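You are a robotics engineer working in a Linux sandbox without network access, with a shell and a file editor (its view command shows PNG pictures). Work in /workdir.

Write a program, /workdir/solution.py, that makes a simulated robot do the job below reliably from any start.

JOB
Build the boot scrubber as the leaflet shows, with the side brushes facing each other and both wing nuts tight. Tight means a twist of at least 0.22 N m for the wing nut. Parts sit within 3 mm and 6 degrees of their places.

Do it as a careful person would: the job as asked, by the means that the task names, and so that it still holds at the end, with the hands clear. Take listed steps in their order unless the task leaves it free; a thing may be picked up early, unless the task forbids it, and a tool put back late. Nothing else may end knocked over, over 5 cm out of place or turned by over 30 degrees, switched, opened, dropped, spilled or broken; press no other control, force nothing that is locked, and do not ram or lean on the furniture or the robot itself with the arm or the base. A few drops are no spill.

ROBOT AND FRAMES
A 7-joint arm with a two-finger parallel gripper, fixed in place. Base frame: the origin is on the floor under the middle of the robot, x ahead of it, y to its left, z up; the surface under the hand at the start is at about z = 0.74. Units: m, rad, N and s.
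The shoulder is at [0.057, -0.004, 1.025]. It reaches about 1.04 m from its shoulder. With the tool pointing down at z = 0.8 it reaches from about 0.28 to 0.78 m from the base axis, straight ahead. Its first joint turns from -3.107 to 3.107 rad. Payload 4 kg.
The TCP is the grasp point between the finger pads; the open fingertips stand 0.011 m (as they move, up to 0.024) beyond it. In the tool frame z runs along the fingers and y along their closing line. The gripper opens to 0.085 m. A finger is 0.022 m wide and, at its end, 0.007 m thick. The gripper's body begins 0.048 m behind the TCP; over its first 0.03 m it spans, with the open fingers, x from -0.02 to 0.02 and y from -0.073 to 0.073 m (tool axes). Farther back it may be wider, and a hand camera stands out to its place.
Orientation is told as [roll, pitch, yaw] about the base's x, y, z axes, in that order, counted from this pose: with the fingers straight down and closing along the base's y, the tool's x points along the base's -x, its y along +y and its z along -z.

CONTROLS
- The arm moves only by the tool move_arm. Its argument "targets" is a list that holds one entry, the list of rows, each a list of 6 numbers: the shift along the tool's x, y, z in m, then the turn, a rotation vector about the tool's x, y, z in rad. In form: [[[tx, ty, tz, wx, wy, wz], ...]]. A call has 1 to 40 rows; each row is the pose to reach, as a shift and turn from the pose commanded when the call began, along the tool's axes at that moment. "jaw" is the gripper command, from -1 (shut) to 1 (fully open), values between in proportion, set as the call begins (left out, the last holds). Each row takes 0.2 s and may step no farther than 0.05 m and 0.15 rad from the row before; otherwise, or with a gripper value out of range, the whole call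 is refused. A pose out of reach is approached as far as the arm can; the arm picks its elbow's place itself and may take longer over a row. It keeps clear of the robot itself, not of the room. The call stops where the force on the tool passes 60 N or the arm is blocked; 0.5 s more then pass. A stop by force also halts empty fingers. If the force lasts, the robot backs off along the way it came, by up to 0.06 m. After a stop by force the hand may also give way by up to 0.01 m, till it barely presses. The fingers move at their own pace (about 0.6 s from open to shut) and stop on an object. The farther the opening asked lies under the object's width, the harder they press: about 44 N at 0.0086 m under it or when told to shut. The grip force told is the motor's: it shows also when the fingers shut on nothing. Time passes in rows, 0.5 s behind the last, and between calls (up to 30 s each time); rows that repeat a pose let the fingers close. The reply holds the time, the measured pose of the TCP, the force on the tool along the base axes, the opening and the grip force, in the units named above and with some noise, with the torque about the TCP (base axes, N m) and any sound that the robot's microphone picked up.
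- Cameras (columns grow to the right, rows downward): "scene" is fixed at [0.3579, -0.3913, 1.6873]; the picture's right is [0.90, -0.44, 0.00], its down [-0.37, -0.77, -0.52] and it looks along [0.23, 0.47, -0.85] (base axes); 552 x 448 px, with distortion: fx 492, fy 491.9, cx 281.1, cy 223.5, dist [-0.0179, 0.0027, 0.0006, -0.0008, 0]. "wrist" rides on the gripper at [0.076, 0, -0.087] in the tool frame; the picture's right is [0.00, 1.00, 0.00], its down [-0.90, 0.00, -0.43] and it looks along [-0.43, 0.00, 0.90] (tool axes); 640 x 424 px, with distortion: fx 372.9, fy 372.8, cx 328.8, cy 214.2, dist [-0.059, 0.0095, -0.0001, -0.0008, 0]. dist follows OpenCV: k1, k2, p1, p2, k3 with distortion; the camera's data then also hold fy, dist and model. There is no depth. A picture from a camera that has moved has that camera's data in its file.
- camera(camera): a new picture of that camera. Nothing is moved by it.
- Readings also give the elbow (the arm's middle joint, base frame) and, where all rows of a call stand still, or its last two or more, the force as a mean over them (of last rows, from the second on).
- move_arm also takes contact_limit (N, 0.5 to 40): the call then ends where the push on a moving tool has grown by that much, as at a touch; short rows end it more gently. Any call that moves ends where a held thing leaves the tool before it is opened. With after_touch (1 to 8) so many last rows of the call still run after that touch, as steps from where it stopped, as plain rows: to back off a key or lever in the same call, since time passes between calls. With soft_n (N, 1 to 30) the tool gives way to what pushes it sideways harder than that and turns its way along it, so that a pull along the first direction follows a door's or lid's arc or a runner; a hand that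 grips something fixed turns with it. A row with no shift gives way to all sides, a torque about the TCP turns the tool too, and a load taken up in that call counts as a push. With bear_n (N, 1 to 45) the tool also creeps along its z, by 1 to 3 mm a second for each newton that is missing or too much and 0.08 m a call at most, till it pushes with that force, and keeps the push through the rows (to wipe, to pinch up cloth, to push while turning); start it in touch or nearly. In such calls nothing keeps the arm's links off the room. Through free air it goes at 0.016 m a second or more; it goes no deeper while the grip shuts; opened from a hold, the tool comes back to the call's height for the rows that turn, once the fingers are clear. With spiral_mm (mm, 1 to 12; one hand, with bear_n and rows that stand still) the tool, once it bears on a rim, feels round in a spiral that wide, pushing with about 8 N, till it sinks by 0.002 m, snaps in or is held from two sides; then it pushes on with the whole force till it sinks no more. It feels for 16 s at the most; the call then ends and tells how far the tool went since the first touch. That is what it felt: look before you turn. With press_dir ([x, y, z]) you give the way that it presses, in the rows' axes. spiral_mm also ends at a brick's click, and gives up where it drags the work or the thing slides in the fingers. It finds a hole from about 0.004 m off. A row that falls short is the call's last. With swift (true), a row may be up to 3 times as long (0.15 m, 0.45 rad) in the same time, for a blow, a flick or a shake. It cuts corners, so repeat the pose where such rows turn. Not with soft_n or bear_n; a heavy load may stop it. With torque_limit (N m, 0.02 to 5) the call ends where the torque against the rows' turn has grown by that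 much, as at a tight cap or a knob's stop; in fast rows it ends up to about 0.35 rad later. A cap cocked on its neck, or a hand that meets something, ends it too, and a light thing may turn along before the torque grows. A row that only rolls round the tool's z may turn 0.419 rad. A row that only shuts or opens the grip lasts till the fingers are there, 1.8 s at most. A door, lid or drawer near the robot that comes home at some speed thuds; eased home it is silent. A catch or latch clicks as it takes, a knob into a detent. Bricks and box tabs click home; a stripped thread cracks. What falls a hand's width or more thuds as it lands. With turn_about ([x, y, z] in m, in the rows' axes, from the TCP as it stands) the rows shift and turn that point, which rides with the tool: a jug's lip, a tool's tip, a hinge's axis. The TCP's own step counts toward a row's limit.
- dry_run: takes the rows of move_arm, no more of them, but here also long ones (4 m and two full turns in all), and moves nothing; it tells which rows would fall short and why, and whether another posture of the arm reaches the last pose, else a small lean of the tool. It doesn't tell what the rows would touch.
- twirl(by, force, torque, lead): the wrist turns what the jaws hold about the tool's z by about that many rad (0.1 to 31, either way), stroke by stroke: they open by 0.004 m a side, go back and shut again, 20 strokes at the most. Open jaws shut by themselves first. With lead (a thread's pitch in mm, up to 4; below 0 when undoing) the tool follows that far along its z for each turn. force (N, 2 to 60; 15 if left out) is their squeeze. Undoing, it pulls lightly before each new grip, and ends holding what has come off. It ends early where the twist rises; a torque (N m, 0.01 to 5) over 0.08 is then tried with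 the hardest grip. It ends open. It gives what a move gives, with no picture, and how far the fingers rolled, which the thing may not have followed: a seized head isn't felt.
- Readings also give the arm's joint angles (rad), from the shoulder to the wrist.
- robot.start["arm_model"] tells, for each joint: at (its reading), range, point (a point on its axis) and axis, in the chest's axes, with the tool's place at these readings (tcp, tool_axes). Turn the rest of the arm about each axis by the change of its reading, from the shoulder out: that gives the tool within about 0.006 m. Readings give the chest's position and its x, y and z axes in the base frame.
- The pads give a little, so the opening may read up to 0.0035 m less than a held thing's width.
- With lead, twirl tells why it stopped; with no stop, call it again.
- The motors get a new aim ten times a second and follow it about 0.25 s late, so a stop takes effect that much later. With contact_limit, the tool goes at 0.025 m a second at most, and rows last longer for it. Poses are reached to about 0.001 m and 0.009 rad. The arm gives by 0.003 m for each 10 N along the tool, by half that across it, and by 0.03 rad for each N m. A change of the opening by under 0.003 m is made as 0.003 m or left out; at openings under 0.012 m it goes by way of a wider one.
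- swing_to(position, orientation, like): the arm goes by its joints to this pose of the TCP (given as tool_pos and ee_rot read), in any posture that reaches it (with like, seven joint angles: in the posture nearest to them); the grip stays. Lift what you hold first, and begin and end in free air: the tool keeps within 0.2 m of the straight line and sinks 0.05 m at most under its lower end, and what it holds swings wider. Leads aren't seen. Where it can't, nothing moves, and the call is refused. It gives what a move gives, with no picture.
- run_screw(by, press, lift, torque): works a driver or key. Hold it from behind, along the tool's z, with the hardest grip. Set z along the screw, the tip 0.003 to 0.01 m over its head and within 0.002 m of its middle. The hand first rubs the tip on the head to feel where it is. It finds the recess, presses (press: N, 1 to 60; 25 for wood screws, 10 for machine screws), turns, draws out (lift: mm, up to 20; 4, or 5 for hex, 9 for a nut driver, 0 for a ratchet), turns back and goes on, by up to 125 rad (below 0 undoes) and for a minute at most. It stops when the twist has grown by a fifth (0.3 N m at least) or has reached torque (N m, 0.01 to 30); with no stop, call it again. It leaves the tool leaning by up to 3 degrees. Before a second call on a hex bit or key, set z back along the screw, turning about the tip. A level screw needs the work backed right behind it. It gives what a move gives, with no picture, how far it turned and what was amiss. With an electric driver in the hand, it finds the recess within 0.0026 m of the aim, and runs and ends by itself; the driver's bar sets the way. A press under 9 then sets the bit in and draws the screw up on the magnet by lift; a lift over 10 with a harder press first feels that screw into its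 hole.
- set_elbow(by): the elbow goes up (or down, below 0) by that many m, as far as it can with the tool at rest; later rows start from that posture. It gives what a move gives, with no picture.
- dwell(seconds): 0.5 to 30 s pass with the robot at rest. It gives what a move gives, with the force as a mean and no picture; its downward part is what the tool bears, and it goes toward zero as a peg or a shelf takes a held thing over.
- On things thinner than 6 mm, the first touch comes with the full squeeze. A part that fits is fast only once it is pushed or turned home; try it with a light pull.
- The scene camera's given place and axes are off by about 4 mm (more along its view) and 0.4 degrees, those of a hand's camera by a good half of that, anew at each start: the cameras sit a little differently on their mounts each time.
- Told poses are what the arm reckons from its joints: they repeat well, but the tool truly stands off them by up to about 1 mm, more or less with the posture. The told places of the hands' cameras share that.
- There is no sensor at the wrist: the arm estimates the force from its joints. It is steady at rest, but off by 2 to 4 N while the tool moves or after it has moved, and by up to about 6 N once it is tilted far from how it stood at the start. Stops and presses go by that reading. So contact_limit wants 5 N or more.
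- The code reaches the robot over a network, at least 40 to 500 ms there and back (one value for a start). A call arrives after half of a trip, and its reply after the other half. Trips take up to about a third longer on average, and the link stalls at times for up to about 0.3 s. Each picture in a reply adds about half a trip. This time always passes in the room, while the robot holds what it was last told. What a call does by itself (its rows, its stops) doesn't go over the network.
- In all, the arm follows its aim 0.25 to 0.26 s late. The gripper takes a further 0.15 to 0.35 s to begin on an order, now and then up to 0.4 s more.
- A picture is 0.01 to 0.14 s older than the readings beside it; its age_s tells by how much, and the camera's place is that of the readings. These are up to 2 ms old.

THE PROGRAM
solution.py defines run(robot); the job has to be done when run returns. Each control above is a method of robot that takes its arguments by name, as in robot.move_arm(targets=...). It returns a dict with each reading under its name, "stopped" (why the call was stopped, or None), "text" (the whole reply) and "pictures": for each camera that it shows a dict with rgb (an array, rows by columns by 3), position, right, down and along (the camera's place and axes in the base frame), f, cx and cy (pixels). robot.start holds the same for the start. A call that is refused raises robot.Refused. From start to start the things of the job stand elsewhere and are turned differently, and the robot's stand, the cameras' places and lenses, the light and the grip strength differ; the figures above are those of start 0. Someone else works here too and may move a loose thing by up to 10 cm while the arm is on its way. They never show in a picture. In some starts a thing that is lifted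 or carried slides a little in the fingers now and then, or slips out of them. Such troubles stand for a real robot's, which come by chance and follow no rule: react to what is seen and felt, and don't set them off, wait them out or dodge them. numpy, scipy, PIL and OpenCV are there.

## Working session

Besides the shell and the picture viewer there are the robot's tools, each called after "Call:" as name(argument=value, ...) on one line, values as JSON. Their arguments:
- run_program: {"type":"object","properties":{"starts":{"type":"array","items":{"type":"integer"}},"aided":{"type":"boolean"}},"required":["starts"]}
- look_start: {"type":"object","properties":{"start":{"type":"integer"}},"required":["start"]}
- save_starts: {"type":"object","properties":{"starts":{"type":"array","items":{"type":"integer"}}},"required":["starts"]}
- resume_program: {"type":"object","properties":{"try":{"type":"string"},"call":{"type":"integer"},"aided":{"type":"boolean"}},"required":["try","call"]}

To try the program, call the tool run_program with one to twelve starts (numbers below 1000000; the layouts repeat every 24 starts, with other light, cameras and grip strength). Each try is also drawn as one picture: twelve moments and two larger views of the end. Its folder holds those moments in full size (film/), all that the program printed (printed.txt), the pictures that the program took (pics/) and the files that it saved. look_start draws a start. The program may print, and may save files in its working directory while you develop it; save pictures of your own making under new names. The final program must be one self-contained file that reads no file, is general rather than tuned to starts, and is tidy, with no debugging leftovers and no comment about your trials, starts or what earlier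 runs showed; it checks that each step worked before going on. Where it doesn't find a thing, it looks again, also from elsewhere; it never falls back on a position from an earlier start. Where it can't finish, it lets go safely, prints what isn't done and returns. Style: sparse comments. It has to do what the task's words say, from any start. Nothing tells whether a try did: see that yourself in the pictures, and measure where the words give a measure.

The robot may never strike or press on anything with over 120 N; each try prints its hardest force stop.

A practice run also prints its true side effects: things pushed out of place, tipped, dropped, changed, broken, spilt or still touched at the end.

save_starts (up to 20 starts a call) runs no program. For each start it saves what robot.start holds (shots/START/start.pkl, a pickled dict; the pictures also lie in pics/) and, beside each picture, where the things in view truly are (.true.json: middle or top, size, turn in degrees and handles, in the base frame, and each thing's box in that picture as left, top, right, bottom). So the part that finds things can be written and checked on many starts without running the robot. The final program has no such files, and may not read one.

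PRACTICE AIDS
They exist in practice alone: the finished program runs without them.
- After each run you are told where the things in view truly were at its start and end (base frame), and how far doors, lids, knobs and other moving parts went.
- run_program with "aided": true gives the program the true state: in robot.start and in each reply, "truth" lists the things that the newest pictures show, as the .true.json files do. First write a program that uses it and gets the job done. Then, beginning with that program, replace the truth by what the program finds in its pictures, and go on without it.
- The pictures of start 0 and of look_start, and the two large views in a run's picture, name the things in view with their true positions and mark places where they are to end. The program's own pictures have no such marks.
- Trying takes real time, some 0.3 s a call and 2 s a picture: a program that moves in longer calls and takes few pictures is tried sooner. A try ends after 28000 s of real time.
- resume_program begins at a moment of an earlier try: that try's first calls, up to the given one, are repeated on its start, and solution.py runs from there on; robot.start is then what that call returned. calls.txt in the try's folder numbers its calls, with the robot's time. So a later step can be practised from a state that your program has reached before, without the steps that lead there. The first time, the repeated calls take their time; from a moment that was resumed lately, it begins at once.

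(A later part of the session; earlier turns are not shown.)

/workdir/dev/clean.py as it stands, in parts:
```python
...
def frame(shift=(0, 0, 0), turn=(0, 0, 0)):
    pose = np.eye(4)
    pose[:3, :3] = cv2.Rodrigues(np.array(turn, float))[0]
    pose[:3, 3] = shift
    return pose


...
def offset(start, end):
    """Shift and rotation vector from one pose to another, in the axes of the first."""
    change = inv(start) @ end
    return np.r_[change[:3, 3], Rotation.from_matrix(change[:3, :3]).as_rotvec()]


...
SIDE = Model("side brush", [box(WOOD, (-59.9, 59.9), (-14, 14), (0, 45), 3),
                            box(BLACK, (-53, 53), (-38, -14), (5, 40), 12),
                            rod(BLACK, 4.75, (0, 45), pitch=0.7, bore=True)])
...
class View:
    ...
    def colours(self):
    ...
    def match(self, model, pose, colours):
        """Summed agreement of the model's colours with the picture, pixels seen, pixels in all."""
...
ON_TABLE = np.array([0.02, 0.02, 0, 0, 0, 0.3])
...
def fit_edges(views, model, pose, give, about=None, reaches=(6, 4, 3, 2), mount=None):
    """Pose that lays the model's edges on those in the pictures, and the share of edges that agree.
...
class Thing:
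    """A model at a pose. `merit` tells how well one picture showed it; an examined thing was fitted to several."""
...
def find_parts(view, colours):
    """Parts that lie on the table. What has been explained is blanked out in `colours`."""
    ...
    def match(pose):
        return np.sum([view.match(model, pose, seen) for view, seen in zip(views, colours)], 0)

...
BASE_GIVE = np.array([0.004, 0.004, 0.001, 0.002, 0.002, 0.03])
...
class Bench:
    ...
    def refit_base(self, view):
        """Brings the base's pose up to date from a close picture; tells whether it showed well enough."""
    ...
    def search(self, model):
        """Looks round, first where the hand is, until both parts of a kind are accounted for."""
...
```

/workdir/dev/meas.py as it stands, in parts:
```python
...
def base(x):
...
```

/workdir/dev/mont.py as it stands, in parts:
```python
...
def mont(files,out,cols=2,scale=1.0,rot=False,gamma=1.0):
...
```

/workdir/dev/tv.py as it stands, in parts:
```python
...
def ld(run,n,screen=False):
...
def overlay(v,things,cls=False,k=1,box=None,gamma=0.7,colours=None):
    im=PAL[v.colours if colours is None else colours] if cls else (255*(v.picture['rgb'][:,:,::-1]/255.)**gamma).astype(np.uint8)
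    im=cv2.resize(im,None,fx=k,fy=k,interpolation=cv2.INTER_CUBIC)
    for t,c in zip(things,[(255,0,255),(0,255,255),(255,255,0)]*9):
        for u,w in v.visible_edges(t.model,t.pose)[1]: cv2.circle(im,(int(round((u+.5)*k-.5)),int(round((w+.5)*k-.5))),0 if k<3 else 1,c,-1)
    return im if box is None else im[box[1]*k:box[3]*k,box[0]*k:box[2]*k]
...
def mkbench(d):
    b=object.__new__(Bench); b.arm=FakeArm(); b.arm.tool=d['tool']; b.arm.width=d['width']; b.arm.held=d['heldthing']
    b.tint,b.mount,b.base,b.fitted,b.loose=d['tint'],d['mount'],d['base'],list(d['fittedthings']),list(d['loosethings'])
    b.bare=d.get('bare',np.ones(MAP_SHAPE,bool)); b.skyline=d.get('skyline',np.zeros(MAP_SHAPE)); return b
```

```bash
cd /workdir/runs; tail -qn1 016_*/log.txt; grep -h -B2 -A2 'EXTRA out of reach' 016_*/log.txt | grep -v EXTRA| cut -c1-250 | head -40; grep -h EXTRA 016_*/log.txt | sed 's/^\[[0-9]*\] //; s/row [0-9]*/row N/' | cut -c1-120 | sort | uniq -c
```

```text
[394] END 899 s real 854 s sim
[258] END 659 s real 601 s sim
[555] END 1178 s real 1277 s sim
[261] END 656 s real 604 s sim
[297] END 747 s real 682 s sim
[268] END 717 s real 670 s sim
[283] END 551 s real 674 s sim
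[362] END 798 s real 767 s sim
[18]    . move 15 {'jaw': 1.0} p [566.8, 194.0, 970.0] r [0.005, 0.0, -0.58] F [2.9, 0.6, -0.5] Mz 0.07 w 0.0852 0.1 q [-1.012, 0.67, 1.431, 1.733]
[19]    . set_  {'by': 0.2} p [567.1, 194.3, 970.3] r [0.002, 0.001, -0.573] F [0.3, 1.6, -1.4] Mz 0.0 w 0.0852 0.1 q [-0.401, 0.244, 1.302, 2.028] out of reach, approached as far as the arm can: row 1
[20]   look 9 t 37
[20] CAL [0.6, 1.9, 2.0] [569.2, 192.4, 740.0] yaw 96.3 tilt 0.0 err [0.2, 0.4, 0.5] tyaw 96.0 ttilt 0
--
[39]    . move 29  p [426.9, 391.6, 821.5] r [-0.005, 0.7, -1.276] F [1.4, -0.7, -0.6] Mz 0.3 w 0.04 38.5 q [-1.225, 0.759, 0.606, 0.787]
[40]    . set_  {'by': 0.2} p [427.0, 391.7, 821.1] r [-0.004, 0.696, -1.267] F [1.4, 0.4, -1.4] Mz 0.2 w 0.04 38.5 q [-0.309, -0.827, 0.654, 2.119] out of reach, approached as far as the arm can: row 1
[41]    . move 3 {'contact_limit': 7} p [426.9, 392.6, 769.2] r [-0.003, 0.698, -1.267] F [1.8, 0.3, 0.1] Mz 0.26 w 0.04 38.6 q [-0.344, -0.869, 0.56, 2.229] stopped in row 3: the force on the tool changed by as much as was asked; the commanded pose 
--
[106]    . move 15 {'jaw': 1.0} p [479.7, 27.2, 876.9] r [0.004, -0.003, 1.791] F [0.2, 0.0, 0.6] Mz 0.01 w 0.0853 0.1 q [0.944, -0.599, 0.977, -0.827]
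[107]    . set_  {'by': 0.2} p [480.1, 27.6, 876.9] r [0.0, -0.003, 1.791] F [-0.6, 0.0, 0.8] Mz -0.14 w 0.0853 0.0 q [0.559, -0.347, 0.871, -1.075] out of reach, approached as far as the arm can: row 1
[108]   look 31 t 249
[108] PLAN seat wing nut [479.6, 30.6, 740.0] yaw 101.3 tilt 0.0 m32 err [0.6, -0.4, 0.0] tyaw 102.0 ttilt 0 polar [0.42, 0.07, 0.77, 0.0, 0.0, -1.45] w 19.0 open 0.045 0.0s
--
[344]    . move 25  p [539.2, 358.1, 823.9] r [0.0, 0.705, -1.447] F [2.5, 0.6, 0.1] Mz 0.53 w 0.052 23.5 q [-1.215, 0.684, 0.693, 0.878]
[345]    . set_  {'by': 0.2} p [538.4, 358.5, 823.9] r [0.0, 0.705, -1.447] F [1.1, -0.5, -1.2] Mz 0.25 w 0.052 23.5 q [-0.279, -0.756, 0.73, 1.97] out of reach, approached as far as the arm can: row 1
[346]    . move 3 {'contact_limit': 7} p [539.0, 358.1, 773.0] r [0.0, 0.705, -1.447] F [3.0, -0.8, 1.0] Mz 0.48 w 0.052 23.4 q [-0.316, -0.77, 0.644, 2.049] stopped in row 3: the force on the tool changed by as much as was asked; the commanded pose 
--
[18]    . move 15 {'jaw': 1.0} p [545.5, 117.9, 970.4] r [0.002, 0.0, -0.703] F [0.0, 0.8, 1.0] Mz -0.12 w 0.0851 0.0 q [-0.962, 0.574, 1.333, 1.742]
[19]    . set_  {'by': 0.2} p [545.7, 118.1, 970.0] r [0.002, -0.002, -0.703] F [0.2, 0.2, 1.3] Mz -0.19 w 0.0851 0.0 q [-0.405, 0.22, 1.222, 2.021] out of reach, approached as far as the arm can: row 1
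[20]   look 9 t 42
[20] CAL [1.5, 2.2, -6.0] [545.4, 113.5, 740.0] yaw 155.9 tilt 0.0 err [1.4, 0.5, 0.5] tyaw -24.0 ttilt 0
--
[38]    . move 35  p [424.5, 316.5, 840.0] r [-0.004, 0.848, -0.745] F [0.3, 0.0, 0.7] Mz 0.14 w 0.0361 26.8 q [-1.133, 0.272, 1.176, 1.712]
[39]    . set_  {'by': 0.2} p [424.5, 316.7, 840.1] r [-0.005, 0.847, -0.747] F [0.6, -1.1, -0.9] Mz 0.16 w 0.0361 26.6 q [-0.298, -0.511, 1.255, 2.33] out of reach, approached as far as the arm can: row 1
[40]    . move 3 {'contact_limit': 7} p [423.7, 317.2, 789.0] r [-0.006, 0.848, -0.747] F [-0.1, -0.8, 2.2] Mz 0.08 w 0.0361 27.4 q [-0.286, -0.513, 1.185, 2.388] stopped in row 3: the force on the tool changed by as much as was asked; the commanded 
--
[68]    . move 31 {'jaw': 1.0} p [781.2, 447.1, 847.1] r [-0.007, 1.0, 3.091] F [-1.2, 0.5, 0.5] Mz 0.23 w 0.0851 0.2 q [0.937, -0.082, 0.382, -1.059]
[69]    . set_  {'by': 0.2} p [781.1, 447.0, 848.2] r [-0.007, 1.0, 3.09] F [-0.8, 0.9, 1.0] Mz 0.06 w 0.0851 0.1 q [0.309, 1.03, 0.541, -1.724] out of reach, approached as far as the arm can: row 1
[70]   look 22 t 163
[70] PLAN spot [0.54, 0.52, 0.78, -1.0, 0.05, -1.62] sole brush [897.4, 436.7, 741.1] yaw -22.6 tilt 0.0 m0x err [0.4, -0.3, 1.1] tyaw -23.0 ttilt 0 polar [0.93, 0.5, 0.79, -0.52, -0.86, -0.54] w 34.0 open 0.085 0.3s
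--
[240]    . move 21 {'jaw': 1.0} p [592.7, -102.9, 898.5] r [-0.002, 0.004, 1.009] F [-0.2, -0.2, 2.4] Mz 0.07 w 0.0851 0.0 q [0.969, -0.688, 1.269, -1.429]
[241]    . set_  {'by': 0.2} p [592.6, -103.1, 899.2] r [-0.002, 0.004, 1.009] F [-0.3, 0.3, 2.3] Mz 0.03 w 0.0851 0.0 q [0.304, -0.208, 1.107, -1.782] out of reach, approached as far as the arm can: row 1
[242]   look 69 t 568
[242] EXAMINE [612.7, -74.4, 760.0] [[0.81, 0.81, 1.0]] ['side brush [590.2, -86.8, 754.5] yaw -38.1 tilt 89.7 m37850x err [0.0, -0.2, 0.6] tyaw 36.0 ttilt 90'] 4s
      8 EXTRA out of reach, approached as far as the arm can: row N
     39 EXTRA stopped in row N: the force on the tool changed by as much as was asked; the commanded pose now lies on the ro
     22 EXTRA stopped in row N: the held thing left the tool; the commanded pose is now the measured one
     15 EXTRA stopped in row N: the torque grew by the amount asked; the commanded pose is now the measured one
      1 EXTRA the tool went since the first touch: [-0.0004, 0.0003, 0.0002] stopped in row N: it sank and bears again, or is he
      1 EXTRA the tool went since the first touch: [-0.0012, -0.0012, 0.0] stopped in row N: it sank and bears again, or is held
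      1 EXTRA the tool went since the first touch: [-0.0016, -0.0009, -0.045] stopped in row N: it sank and bears again, or is h
      1 EXTRA the tool went since the first touch: [-0.0035, 0.0013, -0.0142] stopped in row N: it sank and bears again, or is h
      1 EXTRA the tool went since the first touch: [-0.0036, 0.0013, -0.0139] stopped in row N: it sank and bears again, or is h
      1 EXTRA the tool went since the first touch: [0.0004, 0.0004, 0.0] stopped in row N: it sank and bears again, or is held f
      1 EXTRA the tool went since the first touch: [0.0004, 0.0018, -0.0589] stopped in row N: it sank and bears again, or is he
      1 EXTRA the tool went since the first touch: [0.0005, -0.0017, -0.059] stopped in row N: it sank and bears again, or is he
      1 EXTRA the tool went since the first touch: [0.0008, 0.0006, -0.0448] stopped in row N: it sank and bears again, or is he
```

View /workdir/runs/016_start20/film.png

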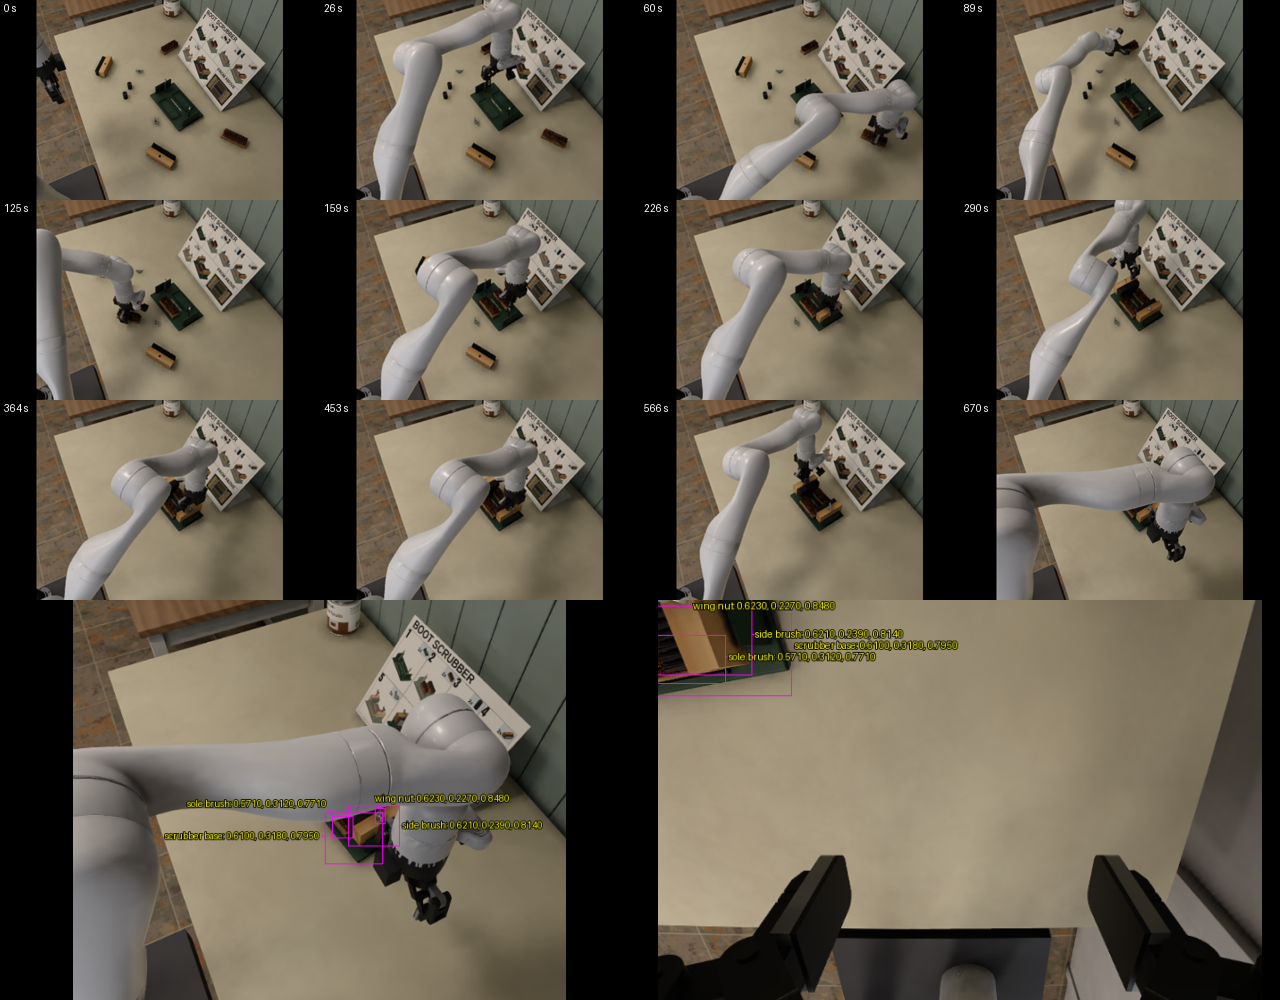

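```bash
cd /workdir/runs; for f in 016_*/log.txt; do grep -B6 -A3 'spiral_mm' $f | grep -v -E 'EXTRA|look' | cut -c1-200 | sed "s/^/$(echo $f | cut -c10-11) /" | sed 's/ q \[[^]]*\]//'; done | head -100; grep -h TWIST 016_*/log.txt | tr '\n' ' '
```

```text
15 [321] HOLD side brush 0.9 mid [0.2, -0.1, -0.6] turn [-0.1, 0.0, 0.1] err [0.4, 0.0, 0.7] tyaw -10.0 ttilt 1
15 [321] BASE True [644.0, 138.1, 740.3] yaw 170.5 tilt 0.0 share 0.70 [0.72, 0.65]
15 [322]    . move 1  p [723.2, 124.4, 898.8] r [0.0, -0.003, -1.73] F [1.3, -0.6, -0.6] Mz 0.35 w 0.052 23.6
15 [323]    . move 4 {'contact_limit': 7} p [723.3, 125.4, 877.7] r [0.0, -0.003, -1.731] F [0.3, 0.3, 0.9] Mz 0.16 w 0.052 24.1 stopped in row 2: the force on the tool chan
15 [324]    . move 2 {'bear_n': 8, 'spiral_mm': 3} p [721.7, 124.5, 832.8] r [0.007, 0.0, -1.731] F [-0.1, -1.4, 0.9] Mz 0.39 w 0.052 24.0 the tool went since the first to
15 [325]    . move 1 {'contact_limit': 7} p [722.0, 124.6, 832.8] r [0.009, 0.002, -1.731] F [-0.9, -1.5, 3.7] Mz 0.38 w 0.052 23.9
15 [326]    . move 1 {'jaw': 0.65} p [721.9, 124.5, 832.7] r [0.007, 0.0, -1.731] F [-0.2, -1.7, 0.8] Mz 0.39 w 0.0704 0.0
15 --
15 [355] HOLD side brush 0.9 mid [0.4, 0.0, -0.4] turn [0.0, 0.0, -0.1] err [-0.5, 0.6, 0.9] tyaw 171.0 ttilt 0
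15 [355] BASE True [645.3, 138.1, 740.3] yaw 170.4 tilt 0.0 share 0.71 [0.82, 0.58]
15 [356]    . move 1  p [566.6, 150.3, 899.8] r [0.003, 0.0, -1.737] F [2.3, -1.4, -1.8] Mz 0.25 w 0.052 24.1
15 [357]    . move 4 {'contact_limit': 7} p [567.0, 150.5, 892.1] r [0.003, -0.002, -1.737] F [1.1, -3.0, 1.3] Mz 0.26 w 0.052 24.3 stopped in row 1: the force on the tool
15 [358]    . move 2 {'bear_n': 8, 'spiral_mm': 3} p [563.5, 151.9, 878.0] r [0.01, -0.004, -1.735] F [0.4, -1.2, 2.6] Mz 0.46 w 0.052 23.9 the tool went since the first to
15 [359]    . move 3 {'contact_limit': 7} p [563.5, 151.9, 877.6] r [0.01, -0.004, -1.735] F [0.2, -1.0, 0.7] Mz 0.43 w 0.052 23.3 stopped in row 1: the force on the tool c
15 --
15 [362] HOLD side brush 0.88 mid [0.0, 0.0, -0.1] turn [0.0, 0.0, 0.0] err [-0.5, -0.1, 0.8] tyaw 170.0 ttilt 0
15 [362] BASE True [646.9, 138.1, 740.4] yaw 170.4 tilt 0.0 share 0.67 [0.79, 0.58]
15 [363]    . move 1  p [567.8, 150.2, 900.2] r [-0.002, 0.001, -1.744] F [0.6, -1.0, -2.1] Mz 0.3 w 0.052 23.2
15 [364]    . move 4 {'contact_limit': 7} p [568.0, 150.7, 891.9] r [-0.002, 0.0, -1.742] F [0.1, -1.3, -0.3] Mz 0.22 w 0.052 23.9 stopped in row 1: the force on the tool 
15 [365]    . move 2 {'bear_n': 8, 'spiral_mm': 3} p [564.6, 151.9, 877.6] r [-0.004, -0.009, -1.742] F [0.9, -2.8, -2.5] Mz 0.05 w 0.052 23.8 the tool went since the firs
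15 [366]    . move 3 {'contact_limit': 7} p [565.1, 151.2, 832.8] r [-0.004, -0.009, -1.742] F [-1.1, -1.6, 1.0] Mz 0.38 w 0.052 23.1 stopped in row 3: the force on the to
16 [104] HOLD side brush 0.94 mid [0.2, 0.1, 5.8] turn [-0.1, 0.0, 0.0] err [-0.3, -0.3, 1.1] tyaw 75.0 ttilt 0
16 [104] BASE True [684.7, 56.9, 739.8] yaw -105.4 tilt 0.0 share 0.53 [0.81, 0.61]
16 [105]    . move 1  p [706.9, 134.1, 904.4] r [-0.002, 0.0, 2.873] F [0.4, 4.2, -1.4] Mz -0.01 w 0.0521 26.1
16 [106]    . move 4 {'contact_limit': 7} p [707.0, 134.7, 883.6] r [-0.004, 0.0, 2.873] F [-0.7, 3.1, 2.4] Mz 0.01 w 0.0521 25.2 stopped in row 2: the force on the tool c
16 [107]    . move 2 {'bear_n': 8, 'spiral_mm': 3} p [707.9, 135.4, 838.6] r [0.004, -0.009, 2.874] F [-0.8, 1.0, 0.6] Mz 0.08 w 0.0521 25.7 the tool went since the first
16 [108]    . move 1 {'contact_limit': 7} p [707.9, 135.4, 838.6] r [0.004, -0.007, 2.874] F [-2.0, 0.6, 3.6] Mz 0.11 w 0.0521 25.8
16 [109]    . move 1 {'jaw': 0.65} p [707.9, 135.4, 838.6] r [0.004, -0.009, 2.874] F [-1.0, 0.9, 0.5] Mz 0.08 w 0.0703 0.2
18 [73] HOLD riser sleeve 0.65 mid [0.5, 0.2, -0.6] turn [0.0, 0.0, 0.0] err [0.8, -0.1, 0.4] tyaw -134.0 ttilt 0
18 [73] BASE True [545.3, 113.6, 739.8] yaw 156.0 tilt 0.0 share 0.59 [0.85, 0.35]
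18 [74]    . move 1  p [461.7, 151.3, 907.1] r [-0.004, 0.004, 2.721] F [1.0, -0.3, 0.5] Mz 0.07 w 0.0213 32.8
18 [75]    . move 5 {'contact_limit': 7} p [461.9, 151.2, 885.4] r [-0.002, 0.004, 2.721] F [-0.7, -0.5, 0.5] Mz 0.04 w 0.0213 33.3 stopped in row 2: the force on the too
18 [76]    . move 2 {'bear_n': 8, 'spiral_mm': 3} p [461.5, 151.5, 805.4] r [-0.002, 0.004, 2.721] F [0.7, -1.0, 0.3] Mz -0.07 w 0.0213 32.3
18 [77]    . move 1 {'jaw': -0.15} p [462.4, 152.0, 805.5] r [-0.002, 0.004, 2.721] F [1.1, -0.9, 0.7] Mz -0.05 w 0.036 0.1
18 [78]    . move 6  p [462.7, 151.1, 920.4] r [-0.004, 0.004, 2.721] F [-0.2, 1.7, 0.6] Mz -0.1 w 0.036 0.1
18 --
18 [86] HOLD side brush 0.91 mid [0.2, 0.3, -0.4] turn [0.0, 0.0, 0.0] err [0.8, 0.3, 0.6] tyaw 156.0 ttilt 0
18 [86] BASE True [545.1, 113.6, 739.8] yaw 155.9 tilt 0.0 share 0.70 [0.84, 0.66]
18 [87]    . move 1  p [471.3, 146.6, 899.0] r [-0.002, 0.003, -1.989] F [-1.5, 0.7, 1.4] Mz 0.06 w 0.0522 32.8
18 [88]    . move 4 {'contact_limit': 7} p [471.4, 146.0, 835.4] r [-0.002, 0.003, -1.989] F [-0.2, 1.6, 0.3] Mz 0.06 w 0.0522 32.4 stopped in row 4: the force on the too
18 [89]    . move 2 {'bear_n': 8, 'spiral_mm': 3} p [471.1, 146.3, 835.6] r [0.014, 0.009, -1.99] F [1.4, 0.6, 0.9] Mz -0.11 w 0.0522 32.7 the tool went since the first tou
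18 [90]    . move 1 {'contact_limit': 7} p [471.1, 146.3, 835.6] r [0.014, 0.009, -1.99] F [1.3, 0.6, 1.4] Mz -0.16 w 0.0522 33.0 stopped in row 1: the force on the tool ch
20 [86] HOLD side brush 0.85 mid [0.8, 0.2, -1.4] turn [-0.1, 0.0, 0.1] err [0.1, -0.7, 0.6] tyaw -82.0 ttilt 0
20 [86] BASE True [610.4, 317.7, 740.1] yaw -82.0 tilt 0.0 share 0.62 [0.75, 0.66]
20 [87]    . move 1  p [620.6, 239.0, 897.7] r [0.0, -0.002, -2.998] F [1.0, -0.3, -0.8] Mz 0.23 w 0.052 26.8
20 [88]    . move 4 {'contact_limit': 7} p [620.9, 238.5, 876.0] r [0.0, -0.003, -2.998] F [0.9, 0.4, -0.3] Mz 0.08 w 0.052 26.8 stopped in row 2: the force on the tool c
20 [89]    . move 2 {'bear_n': 8, 'spiral_mm': 3} p [619.8, 237.5, 831.9] r [-0.009, 0.018, -3.017] F [1.2, -0.5, 1.1] Mz 0.22 w 0.052 26.7 the tool went since the first 
20 [90]    . move 1 {'contact_limit': 7} p [619.9, 237.6, 831.9] r [-0.009, 0.018, -3.017] F [0.6, -0.6, 3.6] Mz 0.2 w 0.052 26.5
20 [91]    . move 1 {'jaw': 0.65} p [619.8, 237.6, 831.8] r [-0.011, 0.016, -3.015] F [1.0, -0.5, 0.8] Mz 0.21 w 0.0704 0.1
20 --
20 [109] HOLD side brush 0.94 mid [0.3, 0.3, -0.6] turn [0.0, 0.0, -0.1] err [-0.1, 0.1, 0.7] tyaw 98.0 ttilt 1
20 [109] BASE True [610.0, 315.4, 740.6] yaw -82.0 tilt 0.0 share 0.67 [0.82, 0.63]
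20 [110]    . move 1  p [599.5, 394.2, 899.8] r [0.0, -0.005, 0.137] F [2.0, 0.9, -1.4] Mz 0.11 w 0.052 27.2
20 [111]    . move 4 {'contact_limit': 7} p [599.7, 394.2, 891.4] r [0.0, -0.005, 0.137] F [1.3, -0.7, -0.7] Mz 0.04 w 0.052 26.4 stopped in row 2: the force on the tool c
20 [112]    . move 2 {'bear_n': 8, 'spiral_mm': 3} p [599.9, 396.3, 832.5] r [0.002, 0.005, 0.138] F [1.3, 2.3, -0.6] Mz 0.2 w 0.052 26.7 the tool went since the first tou
20 [113]    . move 1 {'contact_limit': 7} p [599.9, 396.3, 832.5] r [0.003, 0.005, 0.139] F [0.7, 1.5, 2.1] Mz 0.21 w 0.052 26.8
20 [114]    . move 1 {'jaw': 0.65} p [599.8, 396.3, 832.4] r [0.002, 0.005, 0.138] F [1.8, 1.7, -0.6] Mz 0.2 w 0.0704 0.1
[286] TWIST 0.75 [379] TWIST 0.43 [389] TWIST 0.71 [175] TWIST 0.74 [253] TWIST 0.74 [448] TWIST 0.83 [550] TWIST 0.75 [181] TWIST 0.71 [256] TWIST 0.76 [207] TWIST 0.79 [292] TWIST 0.81 [182] TWIST 0.77 [263] TWIST 0.75 [258] TWIST 0.74 [357] TWIST 0.78 sed: -e expression #1, char 8: unknown option to 's'
sed: -e expression #1, char 8: unknown option to 's'
```

```bash
cd /workdir/runs; grep -E '^\[(355|321)\]   look' 016_start15/log.txt; grep -E '^\[(109|86)\]   look' 016_start20/log.txt; cat ../dev/mont.py; for s in 0 12 16 18 20; do grep -E 'CAL|BASE|HOLD|SEATED' 016_start$s/log.txt | awk '/CAL/{print "\nCAL",$6,$7,$8,$10; next} /HOLD/{printf "%s:", $3; next} /SEATED/{next} /BASE/{printf "%s%s%s %s | ", $4,$5,$6,$8}'; done
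```

```text
[321]   look 73 t 698
[355]   look 79 t 784
[86]   look 24 t 213
[109]   look 28 t 274
import sys,cv2,numpy as np
def mont(files,out,cols=2,scale=1.0,rot=False,gamma=1.0):
    ims=[]
    for f in files:
        im=cv2.imread(f) if isinstance(f,str) else f
        if rot: im=im[::-1,::-1].copy()
        if gamma!=1: im=(255*(im/255.)**gamma).astype(np.uint8)
        im=cv2.resize(im,None,fx=scale,fy=scale,interpolation=cv2.INTER_CUBIC if scale>1 else cv2.INTER_AREA)
        if isinstance(f,str): cv2.putText(im,f.split('/')[-1][:-4],(4,16),0,0.5,(0,255,255),1)
        ims.append(im)
    h=max(i.shape[0] for i in ims); w=max(i.shape[1] for i in ims)
    ims=[cv2.copyMakeBorder(i,0,h-i.shape[0],0,w-i.shape[1],0) for i in ims]
    while len(ims)%cols: ims.append(np.zeros_like(ims[0]))
    cv2.imwrite(out,np.vstack([np.hstack(ims[i:i+cols]) for i in range(0,len(ims),cols)]))
if __name__=='__main__':
    mont(sys.argv[6:],sys.argv[1],int(sys.argv[2]),float(sys.argv[3]),int(sys.argv[4]),float(sys.argv[5]))

CAL [569.2, 192.4, 740.0] 96.3
sole:[569.3,192.2,739.7] 96.4 | [569.1,192.5,740.2] 96.3 | sole:[569.3,192.0,739.9] 96.2 | [569.4,192.1,740.3] 96.3 | riser:[569.1,192.2,739.9] 96.3 | [569.3,192.3,739.9] 96.2 | riser:[569.5,192.2,739.9] 96.3 | [569.8,192.2,739.7] 96.4 | side:[569.7,192.2,740.1] 96.3 | side:[569.6,192.2,740.1] 96.2 | [569.8,192.2,740.3] 96.3 | side:[569.3,194.5,740.3] 96.2 | [569.7,192.6,740.2] 96.3 | wing:[569.3,191.7,739.8] 96.3 | [569.6,192.2,740.3] 96.5 | wing:[568.5,194.9,739.8] 96.7 | [569.0,192.5,739.9] 96.4 | 
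CAL [610.5, 99.6, 740.0] -90.1
sole:[610.3,99.9,739.5] -89.9 | [610.5,100.0,740.5] -90.1 | sole:[610.6,99.6,740.0] -90.3 | [610.3,99.7,740.1] -90.1 | riser:[610.7,100.1,739.8] -90.1 | [610.5,99.8,739.9] -90.2 | riser:[610.8,99.1,739.9] -90.0 | [610.8,99.6,740.0] -89.9 | side:[610.8,99.1,740.1] -90.1 | side:[610.6,99.0,740.4] -90.2 | [610.6,99.3,740.3] -90.1 | side:[610.8,99.4,739.9] -90.2 | [611.0,99.4,740.2] -90.1 | wing:[611.0,99.5,740.0] -90.3 | [610.5,99.1,739.7] -90.0 | wing:[609.5,100.0,739.6] -90.7 | [611.1,99.7,739.6] -90.1 | 
CAL [684.8, 58.9, 740.0] -105.4
sole:[684.9,58.9,739.3] -105.3 | [684.7,59.3,739.8] -105.3 | sole:[684.9,58.9,739.2] -105.5 | [684.6,58.5,739.8] -105.4 | riser:[684.9,59.1,739.9] -105.4 | [684.7,60.2,739.4] -105.3 | riser:[684.8,58.4,739.5] -105.5 | [685.1,59.0,739.9] -105.4 | side:[684.5,59.2,739.8] -105.5 | [684.8,59.2,739.7] -105.4 | side:[684.7,56.9,739.8] -105.4 | [684.9,59.1,739.7] -105.3 | wing:[685.4,58.0,739.8] -105.1 | [685.1,58.7,740.6] -105.4 | wing:[684.6,59.1,740.0] -105.3 | [684.9,59.1,739.8] -105.4 | 
CAL [545.4, 113.5, 740.0] 155.9
sole:[544.8,114.1,739.7] 155.9 | [544.8,113.6,740.3] 155.8 | sole:[544.5,113.4,739.9] 156.1 | [544.9,114.0,740.0] 156.0 | riser:[544.8,113.6,739.7] 155.8 | [544.9,114.0,739.7] 155.9 | riser:[545.3,113.6,739.8] 156.0 | [545.4,113.9,739.8] 156.0 | side:[545.1,113.6,739.8] 155.9 | side:[545.6,114.2,739.8] 155.9 | [545.5,114.0,740.3] 155.9 | side:[544.9,113.9,740.4] 155.8 | side:[545.0,112.9,740.7] 155.8 | [545.0,113.9,740.1] 155.8 | wing:[545.4,114.1,740.4] 155.9 | [545.2,113.4,740.6] 155.6 | wing:[545.3,113.4,741.1] 156.1 | [545.0,114.0,740.4] 155.8 | 
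CAL [609.9, 317.5, 740.0] -82.1
sole:[610.0,317.2,740.1] -82.0 | [609.8,317.0,739.8] -82.0 | sole:[610.0,317.1,739.4] -82.1 | [610.0,317.1,740.2] -82.0 | riser:[610.2,317.1,740.0] -82.0 | [610.3,317.5,740.1] -82.1 | riser:[609.6,317.9,739.8] -82.1 | [609.3,317.7,739.9] -82.1 | side:[610.4,317.7,740.1] -82.0 | [610.5,317.2,740.4] -82.1 | side:[610.0,315.4,740.6] -82.0 | [609.6,317.4,741.0] -82.1 | wing:[610.7,317.1,740.5] -82.3 | [610.7,317.3,740.6] -82.4 | wing:[610.9,316.1,740.3] -82.0 | [610.2,316.8,740.1] -82.0 | 
```

```bash
cd /workdir/dev; grep -B2 'BASE True \[568.5, 194.9' ../runs/016_start0/log.txt | cut -c1-100; cat > t8.py <<'EOF'
from tv import *
ims=[]
for run,n in (('016_start15',79),('016_start20',28),('016_start0',int(sys.argv[1]))):
    v,d=ld(run,n,True); b=mkbench(d); a=b.assembly; old=b.base.copy()
    s0=fit_edges([v],a,old,BASE_GIVE/100,reaches=(2,))[1]
    f=fit_edges([v],a,old,BASE_GIVE,reaches=(7,4,3,2))
    b.refit_base(v); print(run,round(s0,2),round(f[1],2),np.round(offset(old,f[0])*1e3,1),np.round(offset(old,b.base)*1e3,1))
    ims+= [overlay(v,[Thing(a,old)],gamma=.55),overlay(v,[Thing(a,b.base)],gamma=.55)]
mont(ims,'/workdir/v/a.png',2)
EOF
python3 t8.py $(grep -B2 'BASE True \[568.5, 194.9' ../runs/016_start0/log.txt | awk '/look/{print $3}')
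```

```text
[306]   look 65 t 685
[306] HOLD wing nut 0.74 mid [1.1, -0.2, -1.4] turn [0.0, 0.0, -0.2] err [0.2, 1.4, 1.1] tyaw 85.0 t
[306] BASE True [568.5, 194.9, 739.8] yaw 96.7 tilt 0.0 share 0.54 [0.8, 0.26]
016_start15 0.64 0.71 [-2.4 -0.1  0.1  0.1 -0.  -2.1] [-2.4 -0.1  0.1  0.   0.  -2.1]
016_start20 0.33 0.66 [ 1.7 -0.7  0.2  0.1 -0.   1.5] [ 1.7 -0.7  0.2  0.   0.   1.5]
016_start0 0.31 0.51 [ 0.1  0.6 -0.5  0.1 -0.1 -3.8] [ 0.1  0.6 -0.5  0.   0.  -3.8]
```

View /workdir/v/a.png

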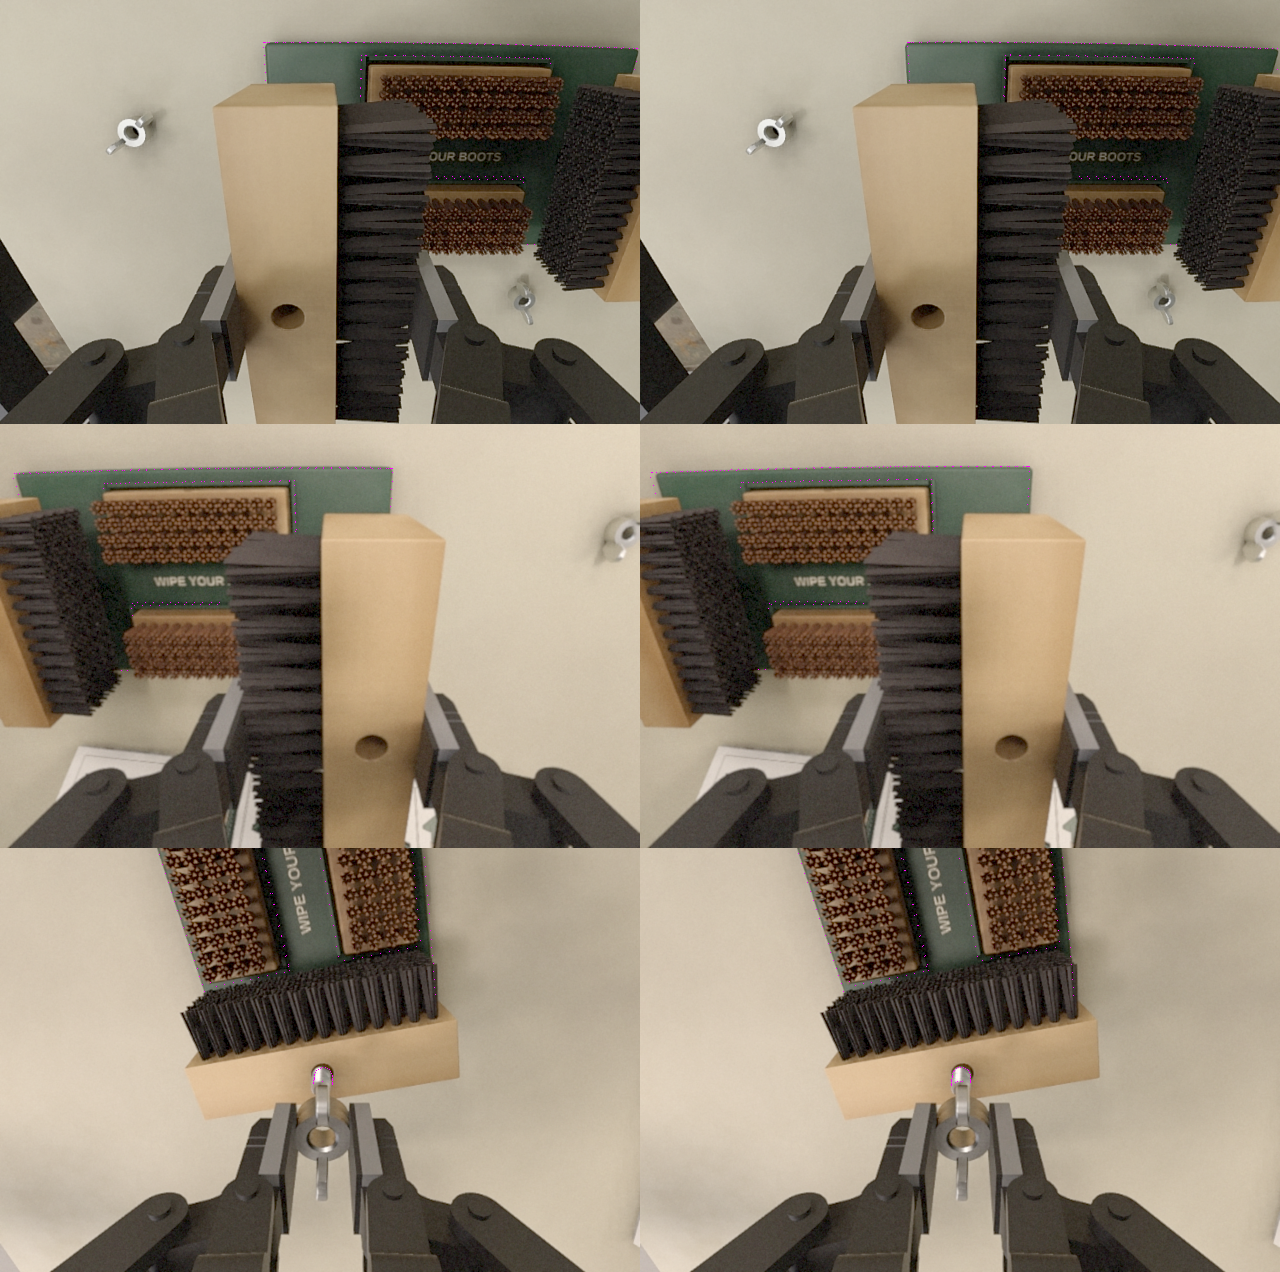

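```bash
cd /workdir/dev; grep -E '^\[(108|109)\]' ../runs/016_start0/log.txt | cut -c1-150; cat > t8.py <<'EOF'
from tv import *
v,d=ld('016_start0',int(sys.argv[1]))
ps=find_parts(v,v.colours.copy()); print([(t.model.name,round(t.merit),np.round(t.middle*1e3)) for t in ps], [t['centre'] for t in d['truth'] if 'side' in t['name']])
mont([overlay(v,ps),overlay(v,ps,cls=True)],'/workdir/v/a.png',2)
EOF
python3 t8.py $(grep -E '^\[109\]   look' ../runs/016_start0/log.txt | awk '{print $3}'); grep -h 'PLAN' ../runs/016_*/log.txt | grep -E ' m[1-9][0-9]? err' | python3 -c "
import sys,re
for l in sys.stdin:
    e=eval(re.search(r'err (\[.*?\])',l)[1]); m=int(re.search(r' m(\d+) ',l)[1])
    if max(map(abs,e))>1.8 and max(map(abs,e))<30: print(l[:160].strip())"
```

```text
[108]    . move 20 {'jaw': 1.0} p [682.2, -240.4, 889.7] r [-0.004, -0.002, 2.716] F [0.8, 0.9, 1.2] Mz 0.11 w 0.0852 0.0 q [0.396, -0.342, 1.442, 0.0
[109]   look 32 t 234
[109] PLAN seat side brush [693.9, -231.8, 740.0] yaw -24.0 tilt 0.0 m19 err [5.0, -1.7, 0.5] tyaw 66.0 ttilt 0 polar [0.67, -0.37, 0.78, 0.0, 0.0, -0
[('side brush', 19, array([ 689., -243.,  762.]))] [[0.755, 0.423, 0.762], [0.684, -0.241, 0.762]]
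[109] PLAN seat side brush [693.9, -231.8, 740.0] yaw -24.0 tilt 0.0 m19 err [5.0, -1.7, 0.5] tyaw 66.0 ttilt 0 polar [0.67, -0.37, 0.78, 0.0, 0.0, -0.05] w 52.
[31] PLAN spot [0.54, 0.81, 0.77, 0.87, -0.49, 1.06] sole brush [794.4, 382.6, 740.0] yaw 139.4 tilt 0.0 m17 err [2.4, -0.4, 0.0] tyaw -42.0 ttilt 0 polar [0.82
[67] PLAN seat riser sleeve [400.5, 202.6, 740.0] yaw 142.7 tilt 0.0 m32 err [0.5, -2.4, 0.0] tyaw -53.0 ttilt 0 polar [0.4, 0.54, 0.79, 0.0, 0.0, 0.0] w 22.0 o
[81] PLAN seat side brush [581.8, 338.2, 740.0] yaw -36.3 tilt 0.0 m18 err [7.7, -5.4, 0.5] tyaw 54.0 ttilt 0 polar [0.61, 0.57, 0.78, 0.0, 0.0, -1.2] w 52.0 op
[105] PLAN seat wing nut [479.5, 27.4, 740.0] yaw -77.4 tilt 0.0 m19 err [0.5, -3.6, 0.0] tyaw 102.0 ttilt 0 polar [0.42, 0.07, 0.77, 0.0, 0.0, -1.42] w 19.0 op
[50] PLAN seat sole brush [548.3, -184.9, 740.0] yaw 17.1 tilt 0.0 m26 err [2.3, 0.1, 0.0] tyaw -163.0 ttilt 0 polar [0.52, -0.36, 0.77, 0.0, 0.0, 0.66] w 39.6
[20] PLAN seat sole brush [624.2, -115.4, 740.0] yaw -90.9 tilt 0.0 m12 err [2.2, -0.4, 0.0] tyaw -91.0 ttilt 0 polar [0.58, -0.2, 0.77, 0.0, 0.0, -1.39] w 39.6
[23] PLAN seat sole brush [624.3, -115.7, 740.0] yaw 88.9 tilt 0.0 m21 err [2.3, -0.7, 0.0] tyaw -91.0 ttilt 0 polar [0.58, -0.2, 0.77, 0.0, 0.0, -1.39] w 39.6
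[33] PLAN spot [0.6, 0.65, 0.77, 0.0, -0.25, 0.0] sole brush [723.5, 359.9, 740.0] yaw -126.2 tilt 0.0 m12 err [0.5, 1.9, 0.0] tyaw -126.0 ttilt 0 polar [0.75,
[98] PLAN seat side brush [506.9, 532.3, 740.0] yaw 151.6 tilt 0.0 m13 err [0.6, 2.9, 0.5] tyaw -118.0 ttilt 0 polar [0.71, 0.88, 0.78, 0.0, 0.0, -1.37] w 52.0
[100] PLAN seat side brush [516.3, 525.0, 740.0] yaw 151.5 tilt 0.0 m16 err [10.0, -4.4, 0.5] tyaw -118.0 ttilt 0 polar [0.71, 0.86, 0.78, 0.0, 0.0, -1.36] w 52
[21] PLAN seat sole brush [757.0, 47.5, 740.0] yaw 125.0 tilt 0.0 m17 err [2.0, -2.5, 0.0] tyaw 124.0 ttilt 0 polar [0.7, 0.07, 0.77, 0.0, 0.0, -1.03] w 39.6 op
[32] PLAN spot [0.48, 0.71, 0.78, 0.99, 0.12, 1.69] sole brush [760.1, 677.5, 740.0] yaw 14.1 tilt 0.0 m9 err [0.1, -2.5, 0.0] tyaw -167.0 ttilt 0 polar [0.93,
[45] PLAN seat sole brush [385.9, 353.5, 740.0] yaw 135.9 tilt 0.0 m20 err [3.9, -3.5, 0.0] tyaw -43.0 ttilt 0 polar [0.48, 0.83, 0.77, 0.0, 0.0, -1.6] w 39.6 o
[41] PLAN seat sole brush [722.6, -262.9, 740.0] yaw 130.5 tilt 0.0 m27 err [2.6, -1.9, 0.0] tyaw 131.0 ttilt 0 polar [0.71, -0.38, 0.77, 0.0, 0.0, -0.49] w 39.
[110] PLAN seat sole brush [506.1, 405.2, 740.0] yaw -168.3 tilt 0.0 m20 err [2.1, 0.2, 0.0] tyaw 12.0 ttilt 0 polar [0.6, 0.74, 0.77, 0.0, 0.0, -0.53] w 39.6 o
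[155] PLAN seat side brush [481.0, -44.6, 740.0] yaw 145.9 tilt 0.0 m16 err [7.8, -4.6, 0.5] tyaw -124.0 ttilt 0 polar [0.43, -0.08, 0.78, 0.0, 0.0, -0.51] w 52
```

View /workdir/v/a.png

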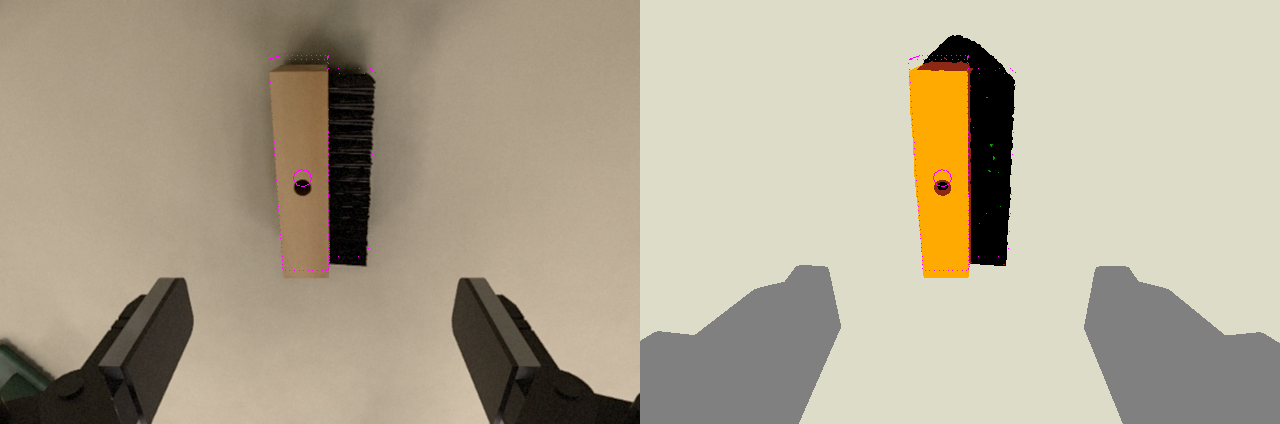

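```bash
cd /workdir/dev; cat > t8.py <<'EOF'
from tv import *
v,d=ld('016_start0',32)
t=find_parts(v,v.colours.copy())[0]
for s in range(-12,13,2):
    p=t.pose@frame((s*1e-3,0,0)); print(s,np.round(v.match(SIDE,p,v.colours)),np.round(Thing(SIDE,p).middle*1e3), round(fit_edges([v],SIDE,p,ON_TABLE/1000,reaches=(2,))[1],2))
EOF
python3 t8.py
```

```text
-12 [15898. 18932. 18932.] [ 678. -238.  762.] 0.51
-10 [16377. 19082. 19082.] [ 680. -239.  762.] 0.54
-8 [16980. 19275. 19275.] [ 682. -239.  762.] 0.58
-6 [17482. 19417. 19417.] [ 684. -240.  762.] 0.85
-4 [17598. 19604. 19604.] [ 685. -241.  762.] 0.56
-2 [17252. 19811. 19811.] [ 687. -242.  762.] 0.51
0 [16907. 19877. 19877.] [ 689. -243.  762.] 0.48
2 [16588. 20117. 20117.] [ 691. -244.  762.] 0.47
4 [16272. 20307. 20307.] [ 693. -244.  762.] 0.45
6 [15848. 20406. 20406.] [ 694. -245.  762.] 0.42
8 [15392. 20601. 20601.] [ 696. -246.  762.] 0.4
10 [14891. 20769. 20769.] [ 698. -247.  762.] 0.45
12 [14339. 21049. 21049.] [ 700. -248.  762.] 0.46
```

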